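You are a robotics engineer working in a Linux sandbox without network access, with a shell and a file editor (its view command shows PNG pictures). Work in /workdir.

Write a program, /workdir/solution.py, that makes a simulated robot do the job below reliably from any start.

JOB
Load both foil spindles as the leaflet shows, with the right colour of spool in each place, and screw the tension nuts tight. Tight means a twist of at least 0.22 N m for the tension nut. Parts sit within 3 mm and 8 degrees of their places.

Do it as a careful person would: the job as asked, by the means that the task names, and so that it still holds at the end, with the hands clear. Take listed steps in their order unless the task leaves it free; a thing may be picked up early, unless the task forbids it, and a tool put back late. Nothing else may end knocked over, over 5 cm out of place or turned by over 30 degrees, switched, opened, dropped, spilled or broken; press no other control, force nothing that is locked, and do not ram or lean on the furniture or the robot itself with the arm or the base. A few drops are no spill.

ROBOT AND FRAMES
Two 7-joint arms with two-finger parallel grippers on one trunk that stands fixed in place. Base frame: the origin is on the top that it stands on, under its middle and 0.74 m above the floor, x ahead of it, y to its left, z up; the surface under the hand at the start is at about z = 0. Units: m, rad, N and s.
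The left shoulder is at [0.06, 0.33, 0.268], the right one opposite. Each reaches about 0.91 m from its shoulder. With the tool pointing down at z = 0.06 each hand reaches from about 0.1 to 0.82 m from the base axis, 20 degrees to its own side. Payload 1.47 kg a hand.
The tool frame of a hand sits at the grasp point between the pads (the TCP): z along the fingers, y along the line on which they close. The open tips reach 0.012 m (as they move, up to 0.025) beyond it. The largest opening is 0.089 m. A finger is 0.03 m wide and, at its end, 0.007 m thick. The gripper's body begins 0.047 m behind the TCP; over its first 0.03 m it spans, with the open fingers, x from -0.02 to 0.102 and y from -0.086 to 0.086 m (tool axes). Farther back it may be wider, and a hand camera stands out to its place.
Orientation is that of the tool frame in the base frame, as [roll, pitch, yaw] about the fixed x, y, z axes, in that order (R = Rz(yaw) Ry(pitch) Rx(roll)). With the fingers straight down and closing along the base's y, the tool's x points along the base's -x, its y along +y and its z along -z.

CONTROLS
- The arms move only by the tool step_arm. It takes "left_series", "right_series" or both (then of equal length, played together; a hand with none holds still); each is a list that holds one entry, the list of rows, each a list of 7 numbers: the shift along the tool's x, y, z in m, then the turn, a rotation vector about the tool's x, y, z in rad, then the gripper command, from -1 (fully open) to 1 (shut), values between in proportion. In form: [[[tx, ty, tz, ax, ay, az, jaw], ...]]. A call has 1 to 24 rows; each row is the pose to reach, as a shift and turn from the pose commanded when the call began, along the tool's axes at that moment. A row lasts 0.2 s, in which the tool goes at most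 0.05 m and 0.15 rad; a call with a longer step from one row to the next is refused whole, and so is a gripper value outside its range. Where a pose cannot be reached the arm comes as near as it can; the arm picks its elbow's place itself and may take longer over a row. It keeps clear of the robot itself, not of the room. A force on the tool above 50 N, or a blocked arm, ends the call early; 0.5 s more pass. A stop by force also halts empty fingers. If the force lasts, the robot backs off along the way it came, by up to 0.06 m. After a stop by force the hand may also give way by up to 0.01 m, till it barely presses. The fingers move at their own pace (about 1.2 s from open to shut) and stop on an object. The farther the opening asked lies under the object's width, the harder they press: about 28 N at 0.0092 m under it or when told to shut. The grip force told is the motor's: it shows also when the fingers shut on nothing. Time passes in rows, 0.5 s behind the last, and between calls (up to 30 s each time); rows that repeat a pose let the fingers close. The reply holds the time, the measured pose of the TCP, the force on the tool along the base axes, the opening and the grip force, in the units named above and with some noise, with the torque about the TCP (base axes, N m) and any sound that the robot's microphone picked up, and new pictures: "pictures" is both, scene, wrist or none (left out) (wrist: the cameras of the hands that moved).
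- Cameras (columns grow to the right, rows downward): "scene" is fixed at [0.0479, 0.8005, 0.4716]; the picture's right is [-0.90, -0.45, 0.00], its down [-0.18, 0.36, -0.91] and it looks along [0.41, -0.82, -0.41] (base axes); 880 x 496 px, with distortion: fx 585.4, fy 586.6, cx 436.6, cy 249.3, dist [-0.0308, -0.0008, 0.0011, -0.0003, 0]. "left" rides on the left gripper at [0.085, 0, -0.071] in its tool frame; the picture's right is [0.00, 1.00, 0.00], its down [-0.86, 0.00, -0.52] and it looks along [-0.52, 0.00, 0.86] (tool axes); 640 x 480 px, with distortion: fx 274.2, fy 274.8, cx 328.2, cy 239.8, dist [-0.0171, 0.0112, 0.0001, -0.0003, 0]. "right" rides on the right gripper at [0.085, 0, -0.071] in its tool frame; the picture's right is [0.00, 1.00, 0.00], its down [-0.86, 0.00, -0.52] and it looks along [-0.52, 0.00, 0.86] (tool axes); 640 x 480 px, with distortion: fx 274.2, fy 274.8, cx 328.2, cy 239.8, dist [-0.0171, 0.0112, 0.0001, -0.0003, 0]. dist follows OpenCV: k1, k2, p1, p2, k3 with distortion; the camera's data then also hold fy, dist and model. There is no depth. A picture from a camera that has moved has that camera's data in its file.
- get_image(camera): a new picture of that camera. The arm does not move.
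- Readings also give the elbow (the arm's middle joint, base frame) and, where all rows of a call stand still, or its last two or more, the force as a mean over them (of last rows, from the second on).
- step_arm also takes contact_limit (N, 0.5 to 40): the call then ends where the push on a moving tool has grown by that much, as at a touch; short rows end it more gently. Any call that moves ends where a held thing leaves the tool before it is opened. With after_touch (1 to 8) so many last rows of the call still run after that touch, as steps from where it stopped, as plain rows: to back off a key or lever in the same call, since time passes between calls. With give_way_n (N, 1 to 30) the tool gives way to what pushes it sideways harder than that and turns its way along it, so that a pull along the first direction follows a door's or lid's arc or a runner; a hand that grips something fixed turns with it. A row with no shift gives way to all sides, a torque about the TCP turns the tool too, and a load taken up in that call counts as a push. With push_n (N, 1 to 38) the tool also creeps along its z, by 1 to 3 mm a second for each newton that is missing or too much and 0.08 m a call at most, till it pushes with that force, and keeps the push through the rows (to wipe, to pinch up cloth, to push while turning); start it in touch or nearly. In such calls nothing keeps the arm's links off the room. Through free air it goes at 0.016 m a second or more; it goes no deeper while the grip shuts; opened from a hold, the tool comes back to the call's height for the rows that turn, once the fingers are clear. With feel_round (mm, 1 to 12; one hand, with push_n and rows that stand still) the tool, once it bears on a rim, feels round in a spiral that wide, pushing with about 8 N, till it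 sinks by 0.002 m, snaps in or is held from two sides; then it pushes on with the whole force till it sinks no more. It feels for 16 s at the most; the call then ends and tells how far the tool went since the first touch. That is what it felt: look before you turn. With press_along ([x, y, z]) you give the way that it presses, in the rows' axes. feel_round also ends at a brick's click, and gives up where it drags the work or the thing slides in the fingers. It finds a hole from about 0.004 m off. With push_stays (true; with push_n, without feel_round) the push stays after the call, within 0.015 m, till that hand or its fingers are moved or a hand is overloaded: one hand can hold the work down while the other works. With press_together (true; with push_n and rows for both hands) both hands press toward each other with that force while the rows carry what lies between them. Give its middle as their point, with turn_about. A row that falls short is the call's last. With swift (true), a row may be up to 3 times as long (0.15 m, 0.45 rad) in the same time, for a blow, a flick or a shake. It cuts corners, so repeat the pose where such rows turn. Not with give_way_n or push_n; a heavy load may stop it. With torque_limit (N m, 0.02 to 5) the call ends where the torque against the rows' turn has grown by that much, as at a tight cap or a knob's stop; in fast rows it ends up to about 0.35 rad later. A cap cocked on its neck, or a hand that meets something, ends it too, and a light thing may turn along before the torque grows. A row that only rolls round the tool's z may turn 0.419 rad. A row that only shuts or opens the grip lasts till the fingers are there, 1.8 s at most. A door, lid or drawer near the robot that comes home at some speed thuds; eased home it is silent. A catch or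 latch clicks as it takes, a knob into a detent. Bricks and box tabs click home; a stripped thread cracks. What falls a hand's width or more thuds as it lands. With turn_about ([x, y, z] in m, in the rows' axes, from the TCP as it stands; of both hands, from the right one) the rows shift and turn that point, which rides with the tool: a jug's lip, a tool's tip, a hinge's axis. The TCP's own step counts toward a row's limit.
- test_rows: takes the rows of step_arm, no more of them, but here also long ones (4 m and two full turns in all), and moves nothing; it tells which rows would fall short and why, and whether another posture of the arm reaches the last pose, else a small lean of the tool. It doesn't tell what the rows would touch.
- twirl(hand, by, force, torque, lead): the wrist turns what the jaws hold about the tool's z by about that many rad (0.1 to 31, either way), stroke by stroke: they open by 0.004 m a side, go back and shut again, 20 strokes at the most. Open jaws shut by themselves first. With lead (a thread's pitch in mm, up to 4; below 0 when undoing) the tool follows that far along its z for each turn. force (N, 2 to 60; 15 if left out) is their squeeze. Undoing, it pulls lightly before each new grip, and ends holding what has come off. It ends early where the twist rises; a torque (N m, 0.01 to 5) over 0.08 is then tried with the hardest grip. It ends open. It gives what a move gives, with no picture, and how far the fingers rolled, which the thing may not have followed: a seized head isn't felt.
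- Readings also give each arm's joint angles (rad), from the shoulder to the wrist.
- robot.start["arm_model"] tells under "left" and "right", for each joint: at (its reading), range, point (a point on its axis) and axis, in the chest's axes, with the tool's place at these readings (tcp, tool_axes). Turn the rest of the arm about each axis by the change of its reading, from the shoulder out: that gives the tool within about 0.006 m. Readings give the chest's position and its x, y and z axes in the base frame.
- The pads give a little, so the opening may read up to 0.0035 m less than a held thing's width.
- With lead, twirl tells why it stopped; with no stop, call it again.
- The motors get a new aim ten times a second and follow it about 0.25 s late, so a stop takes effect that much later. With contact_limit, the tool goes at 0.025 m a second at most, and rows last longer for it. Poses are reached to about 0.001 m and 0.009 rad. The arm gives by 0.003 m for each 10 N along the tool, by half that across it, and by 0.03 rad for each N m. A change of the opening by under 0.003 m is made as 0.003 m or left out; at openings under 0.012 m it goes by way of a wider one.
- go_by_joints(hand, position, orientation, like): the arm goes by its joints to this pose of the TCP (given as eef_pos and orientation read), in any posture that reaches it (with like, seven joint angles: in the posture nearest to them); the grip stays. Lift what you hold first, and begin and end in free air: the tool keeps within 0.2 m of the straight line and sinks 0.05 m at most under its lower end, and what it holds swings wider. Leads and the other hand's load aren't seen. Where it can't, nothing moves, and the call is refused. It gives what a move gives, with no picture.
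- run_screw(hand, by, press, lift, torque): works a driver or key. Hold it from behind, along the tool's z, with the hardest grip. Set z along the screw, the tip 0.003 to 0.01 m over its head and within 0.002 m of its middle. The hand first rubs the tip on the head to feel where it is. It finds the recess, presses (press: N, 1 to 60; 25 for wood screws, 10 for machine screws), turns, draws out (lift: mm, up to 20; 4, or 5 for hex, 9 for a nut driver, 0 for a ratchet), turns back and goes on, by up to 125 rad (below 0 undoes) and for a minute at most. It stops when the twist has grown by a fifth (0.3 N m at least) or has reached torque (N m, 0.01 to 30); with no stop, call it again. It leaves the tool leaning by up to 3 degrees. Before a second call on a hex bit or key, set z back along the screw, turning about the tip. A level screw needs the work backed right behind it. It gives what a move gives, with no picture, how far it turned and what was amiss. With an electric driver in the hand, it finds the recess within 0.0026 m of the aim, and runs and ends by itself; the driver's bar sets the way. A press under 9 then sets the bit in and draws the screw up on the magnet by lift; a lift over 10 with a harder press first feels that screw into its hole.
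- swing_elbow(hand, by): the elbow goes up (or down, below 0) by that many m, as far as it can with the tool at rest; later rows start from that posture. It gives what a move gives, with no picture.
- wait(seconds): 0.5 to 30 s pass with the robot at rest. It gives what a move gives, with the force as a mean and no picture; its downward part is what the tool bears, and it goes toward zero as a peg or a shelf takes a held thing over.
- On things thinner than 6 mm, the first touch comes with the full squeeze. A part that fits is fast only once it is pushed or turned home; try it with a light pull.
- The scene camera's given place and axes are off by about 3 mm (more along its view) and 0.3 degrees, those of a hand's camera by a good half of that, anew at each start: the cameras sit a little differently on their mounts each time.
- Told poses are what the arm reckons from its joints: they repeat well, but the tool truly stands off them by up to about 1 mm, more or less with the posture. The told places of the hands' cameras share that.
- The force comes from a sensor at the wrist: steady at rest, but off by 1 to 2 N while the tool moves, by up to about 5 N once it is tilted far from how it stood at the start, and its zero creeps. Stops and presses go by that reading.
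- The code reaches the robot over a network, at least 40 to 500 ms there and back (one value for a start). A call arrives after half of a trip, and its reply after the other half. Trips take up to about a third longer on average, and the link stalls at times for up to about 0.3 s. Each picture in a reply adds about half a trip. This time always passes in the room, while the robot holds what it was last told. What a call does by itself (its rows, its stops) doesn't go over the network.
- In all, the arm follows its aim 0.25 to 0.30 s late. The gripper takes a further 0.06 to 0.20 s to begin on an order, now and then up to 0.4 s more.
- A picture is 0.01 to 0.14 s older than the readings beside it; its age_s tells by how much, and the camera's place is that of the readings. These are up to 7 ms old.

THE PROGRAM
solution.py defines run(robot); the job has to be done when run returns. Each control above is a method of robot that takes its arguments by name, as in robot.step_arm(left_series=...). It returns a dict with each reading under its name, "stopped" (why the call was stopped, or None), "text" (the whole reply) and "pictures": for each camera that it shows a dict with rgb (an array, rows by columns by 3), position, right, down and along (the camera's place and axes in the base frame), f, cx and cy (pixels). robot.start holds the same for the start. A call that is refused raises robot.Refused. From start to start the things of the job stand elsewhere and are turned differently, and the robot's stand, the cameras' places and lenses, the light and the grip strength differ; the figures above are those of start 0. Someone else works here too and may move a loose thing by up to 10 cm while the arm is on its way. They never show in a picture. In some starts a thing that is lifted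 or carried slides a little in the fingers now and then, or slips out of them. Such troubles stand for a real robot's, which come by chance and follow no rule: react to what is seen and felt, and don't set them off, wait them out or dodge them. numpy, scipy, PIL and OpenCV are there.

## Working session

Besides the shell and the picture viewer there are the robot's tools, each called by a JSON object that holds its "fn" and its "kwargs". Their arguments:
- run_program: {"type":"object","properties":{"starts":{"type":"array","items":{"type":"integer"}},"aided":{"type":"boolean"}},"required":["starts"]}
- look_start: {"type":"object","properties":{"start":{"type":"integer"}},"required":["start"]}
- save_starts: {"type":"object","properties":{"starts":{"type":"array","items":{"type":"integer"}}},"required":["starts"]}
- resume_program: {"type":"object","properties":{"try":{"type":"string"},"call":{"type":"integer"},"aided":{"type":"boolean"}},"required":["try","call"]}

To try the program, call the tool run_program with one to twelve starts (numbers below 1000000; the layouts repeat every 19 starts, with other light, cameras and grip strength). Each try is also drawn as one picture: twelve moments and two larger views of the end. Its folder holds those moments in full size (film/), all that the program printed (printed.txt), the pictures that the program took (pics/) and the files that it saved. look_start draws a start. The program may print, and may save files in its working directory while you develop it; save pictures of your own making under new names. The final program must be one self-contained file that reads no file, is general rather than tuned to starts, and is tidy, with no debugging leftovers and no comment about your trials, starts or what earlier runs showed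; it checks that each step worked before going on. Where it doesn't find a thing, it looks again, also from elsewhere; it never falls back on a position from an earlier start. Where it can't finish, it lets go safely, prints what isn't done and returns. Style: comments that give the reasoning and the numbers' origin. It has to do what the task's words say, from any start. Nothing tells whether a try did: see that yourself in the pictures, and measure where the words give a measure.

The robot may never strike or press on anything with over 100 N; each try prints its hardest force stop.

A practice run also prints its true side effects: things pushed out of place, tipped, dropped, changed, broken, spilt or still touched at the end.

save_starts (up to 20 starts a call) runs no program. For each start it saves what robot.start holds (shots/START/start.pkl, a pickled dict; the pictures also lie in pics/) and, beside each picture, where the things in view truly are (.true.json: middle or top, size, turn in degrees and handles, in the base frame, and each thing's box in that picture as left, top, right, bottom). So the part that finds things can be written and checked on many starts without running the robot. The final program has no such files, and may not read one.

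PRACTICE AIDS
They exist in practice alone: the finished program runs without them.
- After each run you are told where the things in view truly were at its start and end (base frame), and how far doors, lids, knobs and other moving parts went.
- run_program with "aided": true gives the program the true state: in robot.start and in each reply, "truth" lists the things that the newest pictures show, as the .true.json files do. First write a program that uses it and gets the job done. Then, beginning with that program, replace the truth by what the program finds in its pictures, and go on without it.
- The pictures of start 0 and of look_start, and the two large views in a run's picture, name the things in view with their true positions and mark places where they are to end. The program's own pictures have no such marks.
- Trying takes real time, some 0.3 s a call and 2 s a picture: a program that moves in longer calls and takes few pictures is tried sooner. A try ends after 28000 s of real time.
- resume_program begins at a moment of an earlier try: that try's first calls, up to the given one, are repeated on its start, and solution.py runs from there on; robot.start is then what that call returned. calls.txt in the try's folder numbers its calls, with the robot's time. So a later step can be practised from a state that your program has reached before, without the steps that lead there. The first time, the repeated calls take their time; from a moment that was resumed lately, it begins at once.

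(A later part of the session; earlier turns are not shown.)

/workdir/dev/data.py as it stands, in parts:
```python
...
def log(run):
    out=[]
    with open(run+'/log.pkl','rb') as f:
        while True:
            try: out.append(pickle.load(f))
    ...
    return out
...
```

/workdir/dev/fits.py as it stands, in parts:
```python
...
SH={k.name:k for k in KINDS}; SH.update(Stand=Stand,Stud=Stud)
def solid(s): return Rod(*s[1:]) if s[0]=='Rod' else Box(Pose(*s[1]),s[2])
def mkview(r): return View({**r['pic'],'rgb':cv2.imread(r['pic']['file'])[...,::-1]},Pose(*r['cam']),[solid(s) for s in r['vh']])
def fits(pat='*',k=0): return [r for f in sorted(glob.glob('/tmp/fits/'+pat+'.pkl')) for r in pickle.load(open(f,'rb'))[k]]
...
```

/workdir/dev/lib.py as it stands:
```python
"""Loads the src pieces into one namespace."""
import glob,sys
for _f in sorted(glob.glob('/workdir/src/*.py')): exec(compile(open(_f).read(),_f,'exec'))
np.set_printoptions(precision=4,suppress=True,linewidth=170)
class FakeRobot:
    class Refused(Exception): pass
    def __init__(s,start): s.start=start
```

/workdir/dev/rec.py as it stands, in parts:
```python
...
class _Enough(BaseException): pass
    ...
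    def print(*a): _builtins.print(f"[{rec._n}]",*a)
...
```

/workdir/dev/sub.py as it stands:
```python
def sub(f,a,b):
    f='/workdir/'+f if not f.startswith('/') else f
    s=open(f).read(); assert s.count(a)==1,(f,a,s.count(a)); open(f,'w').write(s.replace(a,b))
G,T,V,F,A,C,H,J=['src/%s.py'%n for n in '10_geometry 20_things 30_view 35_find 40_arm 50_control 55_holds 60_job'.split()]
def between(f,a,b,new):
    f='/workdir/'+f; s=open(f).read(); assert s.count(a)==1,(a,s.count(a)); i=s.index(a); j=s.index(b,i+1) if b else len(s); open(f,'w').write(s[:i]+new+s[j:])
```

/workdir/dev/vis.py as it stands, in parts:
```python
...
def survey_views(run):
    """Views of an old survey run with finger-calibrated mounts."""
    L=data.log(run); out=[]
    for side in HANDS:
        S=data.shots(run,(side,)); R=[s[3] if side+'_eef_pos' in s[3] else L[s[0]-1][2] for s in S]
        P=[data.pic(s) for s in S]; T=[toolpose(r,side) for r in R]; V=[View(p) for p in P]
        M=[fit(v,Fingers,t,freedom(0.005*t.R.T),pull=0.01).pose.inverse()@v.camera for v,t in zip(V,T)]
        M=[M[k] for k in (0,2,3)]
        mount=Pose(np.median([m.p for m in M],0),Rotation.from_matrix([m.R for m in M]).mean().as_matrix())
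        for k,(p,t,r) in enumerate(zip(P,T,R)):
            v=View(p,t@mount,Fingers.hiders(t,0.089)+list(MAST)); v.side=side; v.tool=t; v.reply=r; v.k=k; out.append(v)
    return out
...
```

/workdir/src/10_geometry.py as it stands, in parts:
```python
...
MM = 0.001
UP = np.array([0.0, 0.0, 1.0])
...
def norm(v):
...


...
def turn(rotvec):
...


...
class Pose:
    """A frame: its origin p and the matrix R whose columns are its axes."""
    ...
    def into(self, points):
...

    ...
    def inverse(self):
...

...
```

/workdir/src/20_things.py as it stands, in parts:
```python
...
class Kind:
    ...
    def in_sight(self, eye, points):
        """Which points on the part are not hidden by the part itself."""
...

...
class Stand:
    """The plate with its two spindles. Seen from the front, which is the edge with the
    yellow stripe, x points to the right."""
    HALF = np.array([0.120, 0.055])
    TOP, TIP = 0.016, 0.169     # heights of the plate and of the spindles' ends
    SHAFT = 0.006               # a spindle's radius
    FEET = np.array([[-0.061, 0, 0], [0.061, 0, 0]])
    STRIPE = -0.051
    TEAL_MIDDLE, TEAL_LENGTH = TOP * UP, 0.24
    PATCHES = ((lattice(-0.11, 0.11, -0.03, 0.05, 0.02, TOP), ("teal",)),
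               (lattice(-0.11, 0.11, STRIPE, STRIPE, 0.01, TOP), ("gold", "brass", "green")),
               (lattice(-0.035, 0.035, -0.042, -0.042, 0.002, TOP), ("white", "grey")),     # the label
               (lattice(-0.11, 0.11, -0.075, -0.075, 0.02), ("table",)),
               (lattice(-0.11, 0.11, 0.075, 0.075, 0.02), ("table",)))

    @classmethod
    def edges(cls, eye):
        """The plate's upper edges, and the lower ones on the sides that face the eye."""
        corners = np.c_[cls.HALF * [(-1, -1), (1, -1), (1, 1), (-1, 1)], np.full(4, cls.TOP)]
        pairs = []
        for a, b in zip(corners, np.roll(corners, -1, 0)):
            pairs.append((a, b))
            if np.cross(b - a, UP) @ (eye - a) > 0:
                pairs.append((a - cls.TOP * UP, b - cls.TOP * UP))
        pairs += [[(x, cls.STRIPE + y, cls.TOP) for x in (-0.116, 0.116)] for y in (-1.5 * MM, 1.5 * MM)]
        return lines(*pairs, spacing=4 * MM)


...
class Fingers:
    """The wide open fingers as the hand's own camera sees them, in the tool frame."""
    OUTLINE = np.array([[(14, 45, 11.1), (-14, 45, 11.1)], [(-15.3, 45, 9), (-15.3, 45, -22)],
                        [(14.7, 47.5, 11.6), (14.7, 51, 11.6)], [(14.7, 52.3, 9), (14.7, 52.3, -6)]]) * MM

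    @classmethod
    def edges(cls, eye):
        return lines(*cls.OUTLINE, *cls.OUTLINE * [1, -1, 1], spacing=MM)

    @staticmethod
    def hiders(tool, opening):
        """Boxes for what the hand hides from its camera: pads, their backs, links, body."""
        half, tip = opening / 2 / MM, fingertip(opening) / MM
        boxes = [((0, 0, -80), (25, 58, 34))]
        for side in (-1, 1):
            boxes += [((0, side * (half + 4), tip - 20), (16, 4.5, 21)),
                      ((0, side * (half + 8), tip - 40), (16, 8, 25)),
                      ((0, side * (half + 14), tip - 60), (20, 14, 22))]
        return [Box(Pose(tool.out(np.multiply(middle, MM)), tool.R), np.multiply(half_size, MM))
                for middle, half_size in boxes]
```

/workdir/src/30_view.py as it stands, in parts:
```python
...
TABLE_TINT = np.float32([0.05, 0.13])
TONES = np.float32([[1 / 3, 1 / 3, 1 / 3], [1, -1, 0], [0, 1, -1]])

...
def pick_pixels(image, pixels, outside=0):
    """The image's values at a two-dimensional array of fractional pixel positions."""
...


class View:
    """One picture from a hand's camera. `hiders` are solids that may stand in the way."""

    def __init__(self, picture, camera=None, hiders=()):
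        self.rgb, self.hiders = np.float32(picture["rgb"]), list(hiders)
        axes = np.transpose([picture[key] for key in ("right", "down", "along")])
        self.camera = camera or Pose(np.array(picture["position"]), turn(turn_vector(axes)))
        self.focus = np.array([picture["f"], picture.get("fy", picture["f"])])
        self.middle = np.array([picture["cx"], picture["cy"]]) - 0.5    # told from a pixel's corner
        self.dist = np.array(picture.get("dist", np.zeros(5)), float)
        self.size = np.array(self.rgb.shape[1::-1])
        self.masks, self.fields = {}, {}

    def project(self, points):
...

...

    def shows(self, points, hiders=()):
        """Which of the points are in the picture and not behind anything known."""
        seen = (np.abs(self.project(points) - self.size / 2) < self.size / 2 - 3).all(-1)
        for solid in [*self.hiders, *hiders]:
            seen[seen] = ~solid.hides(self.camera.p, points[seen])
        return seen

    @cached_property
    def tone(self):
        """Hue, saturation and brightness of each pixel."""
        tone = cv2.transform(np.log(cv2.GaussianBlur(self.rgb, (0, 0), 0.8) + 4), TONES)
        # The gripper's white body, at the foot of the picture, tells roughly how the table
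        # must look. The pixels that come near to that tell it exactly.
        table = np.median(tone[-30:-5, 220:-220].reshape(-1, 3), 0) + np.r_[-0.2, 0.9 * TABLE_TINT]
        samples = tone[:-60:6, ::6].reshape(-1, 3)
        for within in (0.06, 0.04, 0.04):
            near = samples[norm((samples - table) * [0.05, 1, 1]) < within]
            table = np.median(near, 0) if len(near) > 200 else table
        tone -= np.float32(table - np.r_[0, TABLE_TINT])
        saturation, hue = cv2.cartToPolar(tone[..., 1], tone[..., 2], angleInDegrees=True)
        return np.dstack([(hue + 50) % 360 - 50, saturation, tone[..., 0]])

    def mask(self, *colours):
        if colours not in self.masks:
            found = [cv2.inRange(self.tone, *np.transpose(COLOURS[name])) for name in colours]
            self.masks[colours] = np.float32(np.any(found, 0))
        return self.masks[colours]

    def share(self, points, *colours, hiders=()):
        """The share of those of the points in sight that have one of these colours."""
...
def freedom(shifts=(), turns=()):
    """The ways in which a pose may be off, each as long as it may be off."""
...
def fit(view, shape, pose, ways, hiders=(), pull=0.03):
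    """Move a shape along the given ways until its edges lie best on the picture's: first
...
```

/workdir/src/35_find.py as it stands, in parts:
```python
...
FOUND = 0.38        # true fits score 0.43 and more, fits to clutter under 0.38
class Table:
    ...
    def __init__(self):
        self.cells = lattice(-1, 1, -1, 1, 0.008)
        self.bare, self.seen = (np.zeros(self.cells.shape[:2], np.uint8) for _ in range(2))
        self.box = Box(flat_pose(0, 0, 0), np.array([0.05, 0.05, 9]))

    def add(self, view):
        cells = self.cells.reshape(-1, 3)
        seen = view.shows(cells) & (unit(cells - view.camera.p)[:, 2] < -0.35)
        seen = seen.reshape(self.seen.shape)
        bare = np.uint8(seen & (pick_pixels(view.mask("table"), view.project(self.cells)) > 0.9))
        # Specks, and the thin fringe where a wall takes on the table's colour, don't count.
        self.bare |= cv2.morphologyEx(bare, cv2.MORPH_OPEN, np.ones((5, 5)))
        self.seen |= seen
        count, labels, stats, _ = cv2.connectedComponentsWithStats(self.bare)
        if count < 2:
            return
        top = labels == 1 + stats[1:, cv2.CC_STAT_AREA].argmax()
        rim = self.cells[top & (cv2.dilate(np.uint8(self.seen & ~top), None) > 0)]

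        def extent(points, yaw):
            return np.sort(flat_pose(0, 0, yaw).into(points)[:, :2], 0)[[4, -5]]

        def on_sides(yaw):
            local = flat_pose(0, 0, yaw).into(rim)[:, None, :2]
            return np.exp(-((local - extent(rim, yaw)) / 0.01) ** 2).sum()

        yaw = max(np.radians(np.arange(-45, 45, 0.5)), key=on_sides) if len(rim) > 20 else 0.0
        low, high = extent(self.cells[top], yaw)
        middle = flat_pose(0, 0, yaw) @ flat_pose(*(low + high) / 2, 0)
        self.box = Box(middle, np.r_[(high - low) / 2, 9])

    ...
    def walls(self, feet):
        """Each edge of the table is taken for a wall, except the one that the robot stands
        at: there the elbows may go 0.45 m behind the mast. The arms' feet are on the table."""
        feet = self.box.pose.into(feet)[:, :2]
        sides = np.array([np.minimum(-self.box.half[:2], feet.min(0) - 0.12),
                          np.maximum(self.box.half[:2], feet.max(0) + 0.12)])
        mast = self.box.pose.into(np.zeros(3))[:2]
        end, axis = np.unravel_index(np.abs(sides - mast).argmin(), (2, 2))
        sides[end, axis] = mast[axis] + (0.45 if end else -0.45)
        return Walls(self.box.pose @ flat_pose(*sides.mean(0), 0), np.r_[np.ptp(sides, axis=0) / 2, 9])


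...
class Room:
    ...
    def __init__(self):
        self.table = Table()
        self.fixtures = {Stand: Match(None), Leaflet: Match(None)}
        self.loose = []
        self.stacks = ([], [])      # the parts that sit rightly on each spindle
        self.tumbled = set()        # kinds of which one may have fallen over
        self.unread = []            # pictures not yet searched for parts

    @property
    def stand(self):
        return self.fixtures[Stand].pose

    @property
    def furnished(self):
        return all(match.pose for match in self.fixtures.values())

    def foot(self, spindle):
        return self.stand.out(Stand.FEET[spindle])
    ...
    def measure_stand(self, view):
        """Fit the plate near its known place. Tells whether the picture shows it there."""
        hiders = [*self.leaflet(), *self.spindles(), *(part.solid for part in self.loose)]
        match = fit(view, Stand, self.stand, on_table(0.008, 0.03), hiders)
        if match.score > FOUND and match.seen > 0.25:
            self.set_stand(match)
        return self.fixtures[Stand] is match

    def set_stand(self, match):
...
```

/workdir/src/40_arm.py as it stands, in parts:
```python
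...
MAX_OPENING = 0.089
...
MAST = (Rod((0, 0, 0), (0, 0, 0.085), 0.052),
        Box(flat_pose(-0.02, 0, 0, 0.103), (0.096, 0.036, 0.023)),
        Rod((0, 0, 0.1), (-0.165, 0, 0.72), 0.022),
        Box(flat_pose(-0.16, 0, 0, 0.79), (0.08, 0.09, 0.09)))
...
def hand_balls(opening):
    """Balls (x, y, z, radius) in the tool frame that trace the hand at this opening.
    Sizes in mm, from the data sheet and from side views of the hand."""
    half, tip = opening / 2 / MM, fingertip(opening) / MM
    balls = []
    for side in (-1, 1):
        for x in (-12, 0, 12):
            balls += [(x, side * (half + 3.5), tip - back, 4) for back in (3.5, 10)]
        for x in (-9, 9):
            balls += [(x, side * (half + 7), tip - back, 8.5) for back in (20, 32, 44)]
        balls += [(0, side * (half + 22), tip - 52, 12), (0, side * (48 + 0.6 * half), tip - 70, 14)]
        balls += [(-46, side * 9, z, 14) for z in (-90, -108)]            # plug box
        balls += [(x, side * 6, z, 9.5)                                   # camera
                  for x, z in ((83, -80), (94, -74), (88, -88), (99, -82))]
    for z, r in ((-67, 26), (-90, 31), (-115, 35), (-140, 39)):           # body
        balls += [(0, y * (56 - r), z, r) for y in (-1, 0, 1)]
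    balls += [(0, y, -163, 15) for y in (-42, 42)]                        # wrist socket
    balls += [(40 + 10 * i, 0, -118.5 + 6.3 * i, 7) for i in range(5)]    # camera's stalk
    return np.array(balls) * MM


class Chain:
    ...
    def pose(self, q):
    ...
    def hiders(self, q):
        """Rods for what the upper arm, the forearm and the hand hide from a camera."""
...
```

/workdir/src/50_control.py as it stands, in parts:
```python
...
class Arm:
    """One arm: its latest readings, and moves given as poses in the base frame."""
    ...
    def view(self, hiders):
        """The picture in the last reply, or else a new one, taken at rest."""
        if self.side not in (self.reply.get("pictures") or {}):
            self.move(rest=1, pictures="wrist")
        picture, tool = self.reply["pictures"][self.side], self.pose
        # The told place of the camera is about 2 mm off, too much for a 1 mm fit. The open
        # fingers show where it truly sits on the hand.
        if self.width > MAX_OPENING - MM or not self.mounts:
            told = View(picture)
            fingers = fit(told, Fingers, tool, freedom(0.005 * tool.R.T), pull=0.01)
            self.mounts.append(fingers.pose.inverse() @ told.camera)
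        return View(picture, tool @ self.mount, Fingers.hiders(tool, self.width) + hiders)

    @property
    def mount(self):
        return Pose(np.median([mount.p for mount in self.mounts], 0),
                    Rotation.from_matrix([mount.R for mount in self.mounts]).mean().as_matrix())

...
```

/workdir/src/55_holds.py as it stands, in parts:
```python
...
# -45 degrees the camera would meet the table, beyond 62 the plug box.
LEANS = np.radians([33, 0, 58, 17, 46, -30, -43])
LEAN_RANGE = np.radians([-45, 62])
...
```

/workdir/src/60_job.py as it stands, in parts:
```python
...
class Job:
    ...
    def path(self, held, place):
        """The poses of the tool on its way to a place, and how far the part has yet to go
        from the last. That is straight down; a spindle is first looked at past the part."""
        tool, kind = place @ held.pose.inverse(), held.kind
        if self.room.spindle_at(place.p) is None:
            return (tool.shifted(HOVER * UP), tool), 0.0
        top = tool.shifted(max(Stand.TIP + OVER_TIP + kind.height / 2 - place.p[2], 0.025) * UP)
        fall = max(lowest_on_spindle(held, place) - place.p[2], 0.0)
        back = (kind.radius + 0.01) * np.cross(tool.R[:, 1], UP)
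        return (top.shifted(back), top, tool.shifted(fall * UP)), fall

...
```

View /workdir/dev/a.png

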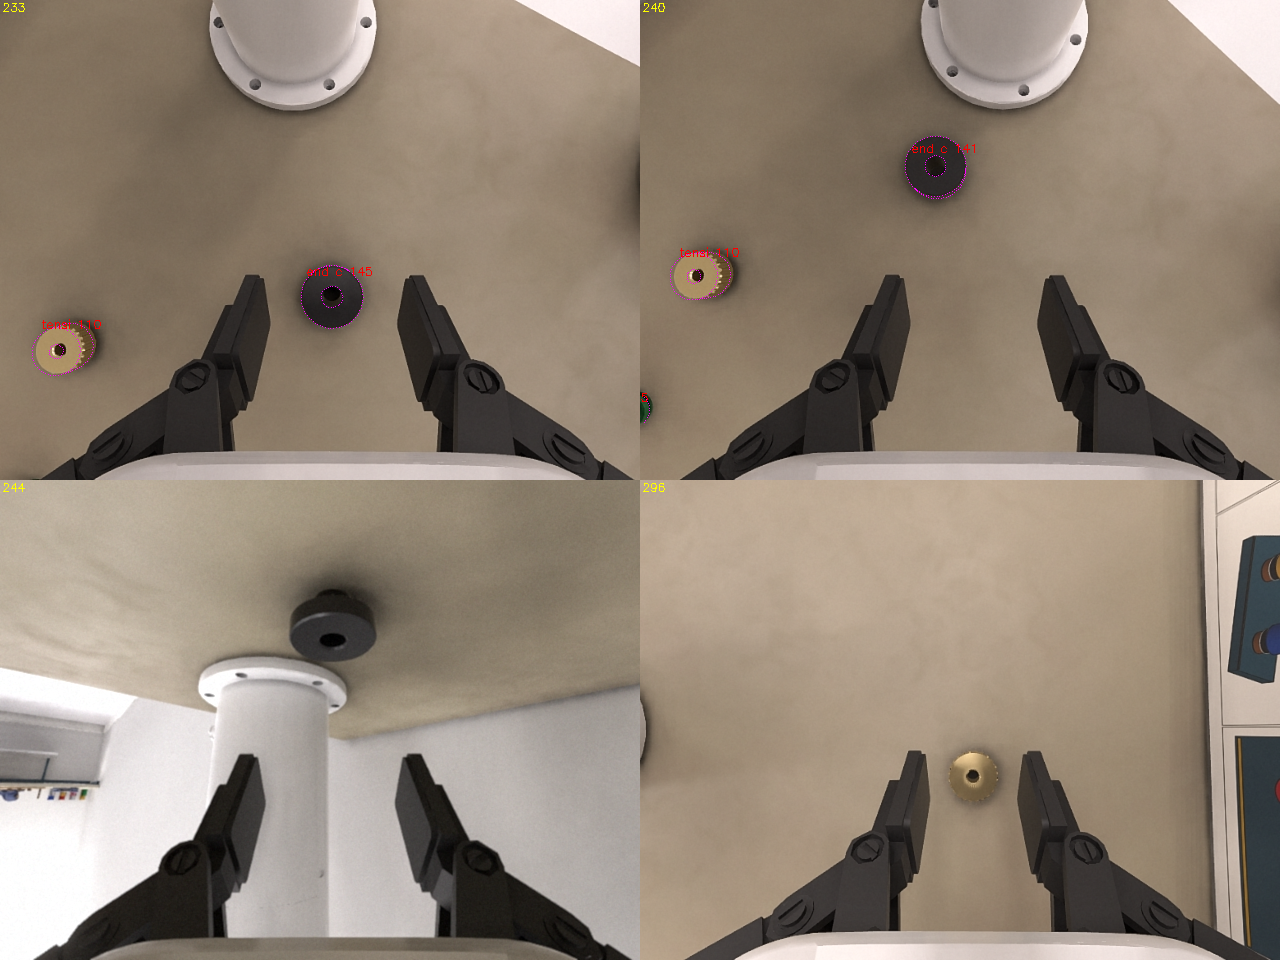

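```bash
cd /workdir/dev && python3 - <<'E'
from sub import *
sub(T,"[[-0.061, 0, 0], [0.061, 0, 0]]","[[-0.062, 0, 0], [0.062, 0, 0]]")
sub(T,'''                        [(14.7, 47.5, 11.6), (14.7, 51, 11.6)], [(14.7, 52.3, 9), (14.7, 52.3, -6)]]) * MM
''','''                        [(14.7, 47.5, 11.6), (14.7, 51, 11.6)], [(14.7, 52.3, 9), (14.7, 52.3, -6)]]) * MM
    FACES = np.array([(15, y, z) for y in (-50, -48, 48, 50) for z in range(-28, 4)]) * MM
''')
# ---- tone ----
sub(V,'''TONES = np''','''TABLE_OVER_FINGERS = np.float32([1.03, 0.04, 0.11])     # its tone less that of the grey fingers
TONES = np''')
sub(V,'''    """One picture from a hand's camera. `hiders` are solids that may stand in the way."""

    def __init__(self, picture, camera=None, hiders=()):
        self.rgb, self.hiders = np.float32(picture["rgb"]), list(hiders)
''','''    """One picture from a hand's camera. `hiders` are solids that may stand in the way, and
    `table` is the tone that the table has for this camera."""

    def __init__(self, picture, camera=None, hiders=(), table=None):
        self.rgb, self.hiders, self.table = np.float32(picture["rgb"]), list(hiders), table
''')
between(V,"    @cached_property\n    def tone","        saturation, hue =",'''    @cached_property
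    def tones(self):
        return cv2.transform(np.log(cv2.GaussianBlur(self.rgb, (0, 0), 0.8) + 4), TONES)

    def common_tone(self, guess, within):
        """The middle tone of the pixels that come near to a guess, if there are many."""
        samples = self.tones[:-60:6, ::6].reshape(-1, 3)
        near = samples[norm((samples - guess) * [0.05, 1, 1]) < within]
        return np.median(near, 0) if len(near) > 200 else guess

    @cached_property
    def colour(self):
        """Hue, saturation and brightness of each pixel."""
        tone = self.tones - np.float32(self.common_tone(self.table, 0.04) - np.r_[0, TABLE_TINT])
''')
sub(V,"cv2.inRange(self.tone,","cv2.inRange(self.colour,")
between(C,"        picture, tool = self.reply","    @property\n    def mount",'''        picture, tool = self.reply["pictures"][self.side], self.pose
        told = View(picture)
        if not self.mounts:
            fingers = np.median(pick_pixels(told.tones, told.project(tool.out(Fingers.FACES))[None])[0], 0)
            self.table_tone = told.common_tone(told.common_tone(fingers + TABLE_OVER_FINGERS, 0.05), 0.04)
        # The told place of the camera is about 2 mm off, too much for a 1 mm fit. The open
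        # fingers show where it truly sits on the hand.
        if self.width > MAX_OPENING - MM or not self.mounts:
            fingers = fit(told, Fingers, tool, freedom(0.005 * tool.R.T), pull=0.01)
            self.mounts.append(fingers.pose.inverse() @ told.camera)
        return View(picture, tool @ self.mount, Fingers.hiders(tool, self.width) + hiders, self.table_tone)

''')
sub(C,'''in the tool frame

    def read''','''in the tool frame
        self.table_tone = None          # how the table looks to this camera

    def read''')
# ---- table ----
sub(F,"        self.bare, self.seen = (np.zeros(self.cells.shape[:2], np.uint8) for _ in range(2))\n","        self.bare, self.seen = np.zeros((2, *self.cells.shape[:2]), int)    # counts of pictures\n")
between(F,"        self.bare |= cv2","        if count < 2",'''        self.bare += cv2.morphologyEx(bare, cv2.MORPH_OPEN, np.ones((5, 5)))
        self.seen += seen
        count, labels, stats, _ = cv2.connectedComponentsWithStats(np.uint8(self.bare > 0.4 * self.seen))
''')
sub(F,"np.uint8(self.seen & ~top)","np.uint8(self.seen * ~top > 0)")
sub(F,"feet.min(0) - 0.12","feet.min(0) - 0.16"); sub(F,"feet.max(0) + 0.12","feet.max(0) + 0.16")
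sub(F,"the elbows may go 0.45 m behind the mast. The arms' feet are on the table.","the elbows may go 0.45 m behind the mast. The shoulders have room to turn.")
sub(F,'''            self.set_stand(match)
        return self.fixtures[Stand] is match''','''            self.set_stand(match)
        return match.score > FOUND''')
# ---- hand ----
sub(A,"    balls += [(0, y, -163, 15)","    balls += [(x, y, -51, 6) for x in (-18, 22) for y in (-25, 0, 25)]    # its lower edges\n    balls += [(0, y, -163, 15)")
sub(H,"[33, 0, 58, 17, 46, -30, -43]","[40, 0, 58, 20, 49, -30, -43]")
sub(J,"        back = (kind.radius + 0.01) * np.cross(tool.R[:, 1], UP)\n","        # The more the hand leans, the farther ahead the part hides what lies under it.\n        back = (kind.radius + 0.005 + 0.02 * tool.R[2, 0]) * np.cross(tool.R[:, 1], UP)\n")

s=open('vis.py').read()
s=s.replace("v=View(p,t@mount,Fingers.hiders(t,0.089)+list(MAST));","v=View(p,t@mount,Fingers.hiders(t,0.089)+list(MAST),table_tone(run,side));")
s+='''
import functools
@functools.cache
def table_tone(run,side):
    st=dict(data.log(run)[0][2]); st['pictures']={side:{**st['pictures'][side],'rgb':cv2.imread(run+'/pics/000_%s.png'%side)[...,::-1]}}
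    a=Arm(FakeRobot(st),side); a.view([]); return a.table_tone
'''
open('vis.py','w').write(s)
s=open('fits.py').read()
s=s.replace("[solid(s) for s in r['vh']])","[solid(s) for s in r['vh']],table_tone(r['pic']['file'].split('/pics')[0],r['pic']['file'].split('_')[-1][:-4]))")
open('fits.py','w').write(s)
E
cat > t33.py <<'E'
"""Colour shares at the close-up fits, with the current source."""
from fits import *
import sys,collections
out=collections.defaultdict(list); ims=[]
for r in fits(sys.argv[1]):
    if r['shape'] in('Stand','Stud') or (r['who']=='look' and len(r['ways'])>2) or r['seen']<.2: continue
    v=mkview(r); k=SH[r['shape']]; H=[solid(s) for s in r['hiders']]; m=fit(v,k,Pose(*r['guess']),r['ways'],H)
    sk=m.pose.out(k.skin[k.in_sight(m.pose.into(v.camera.p),k.skin)]); sh=v.share(sk,*k.colours,hiders=H); out[k.name].append((m.score,sh))
    if sh<0.4:
        print(r['t'],r['n'],r['who'],k.name,'%.2f %.2f'%(m.score,sh),np.percentile(pick_pixels(v.colour,v.project(sk)[None])[0],[25,50,75],axis=0).T.round(2).tolist())
for k,o in out.items(): print(k,len(o),np.percentile(o,[0,10,50],axis=0).T.round(2).tolist())
E
python3 t33.py '*'
```

```text
015/77 78 pick brake disc 0.65 0.36 [[38.13, 40.17, 47.81], [0.27, 0.36, 0.49], [-1.2, -0.21, -0.07]]
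015/77 83 pick brake disc 0.57 0.34 [[38.61, 42.36, 47.72], [0.22, 0.36, 0.48], [-1.15, -0.13, 0.07]]
015/77 88 pick brake disc 0.58 0.33 [[38.77, 40.82, 47.29], [0.22, 0.36, 0.46], [-1.19, -0.18, -0.04]]
015/77 98 look brake disc 0.40 0.27 [[40.26, 43.91, 48.06], [0.18, 0.35, 0.54], [-1.13, -0.79, -0.39]]
015/78 349 look tension nut 0.36 0.37 [[71.68, 73.75, 88.4], [0.23, 0.31, 0.32], [-0.56, -0.38, 0.01]]
015/85 171 look double cone 0.32 0.24 [[67.88, 72.07, 78.25], [0.02, 0.03, 0.05], [-0.3, -0.07, 0.04]]
015/85 235 pick end cone 0.02 0.00 [[66.38, 67.36, 68.81], [0.14, 0.15, 0.15], [-0.09, -0.07, -0.04]]
015/85 288 look tension spring 0.65 0.36 [[141.31, 143.89, 145.17], [0.17, 0.21, 0.43], [-1.12, -0.78, -0.41]]
015/85 368 look tension nut 0.34 0.31 [[71.08, 72.23, 89.57], [0.23, 0.31, 0.32], [-0.62, -0.54, -0.2]]
015/86 67 look brake disc 0.49 0.08 [[36.71, 41.1, 45.35], [0.23, 0.38, 0.53], [-1.28, -1.04, -0.9]]
015/86 73 look brake disc 0.51 0.10 [[35.51, 40.05, 44.95], [0.23, 0.35, 0.5], [-1.23, -1.05, -0.9]]
015/86 97 look brake disc 0.64 0.33 [[41.66, 43.55, 45.05], [0.39, 0.44, 0.49], [-1.41, -1.1, -0.77]]
015/86 103 look brake disc 0.60 0.39 [[38.73, 42.59, 44.52], [0.36, 0.42, 0.51], [-1.28, -1.05, -0.84]]
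015/86 115 look brake disc 0.57 0.35 [[38.89, 41.56, 44.2], [0.36, 0.41, 0.49], [-1.31, -1.11, -0.64]]
015/86 123 look brake disc 0.64 0.13 [[39.68, 42.51, 45.54], [0.35, 0.41, 0.54], [-1.24, -1.07, -0.96]]
015/93 130 pick end cone 0.61 0.23 [[57.2, 66.19, 70.57], [0.01, 0.07, 0.15], [-1.37, -0.24, 0.18]]
brake disc 66 [[0.4, 0.56, 0.64], [0.08, 0.35, 0.58]]
end cone 49 [[0.02, 0.5, 0.53], [0.0, 0.77, 0.86]]
gold spool 6 [[0.5, 0.6, 0.73], [0.8, 0.84, 0.93]]
blue spool 6 [[0.7, 0.72, 0.75], [0.89, 0.94, 1.0]]
double cone 16 [[0.32, 0.44, 0.51], [0.24, 0.46, 0.68]]
red spool 6 [[0.25, 0.49, 0.77], [0.92, 0.93, 0.98]]
silver spool 6 [[0.65, 0.68, 0.7], [0.91, 0.95, 1.0]]
tension spring 12 [[0.53, 0.55, 0.66], [0.36, 0.84, 0.97]]
tension nut 20 [[0.25, 0.29, 0.41], [0.31, 0.47, 0.73]]
```

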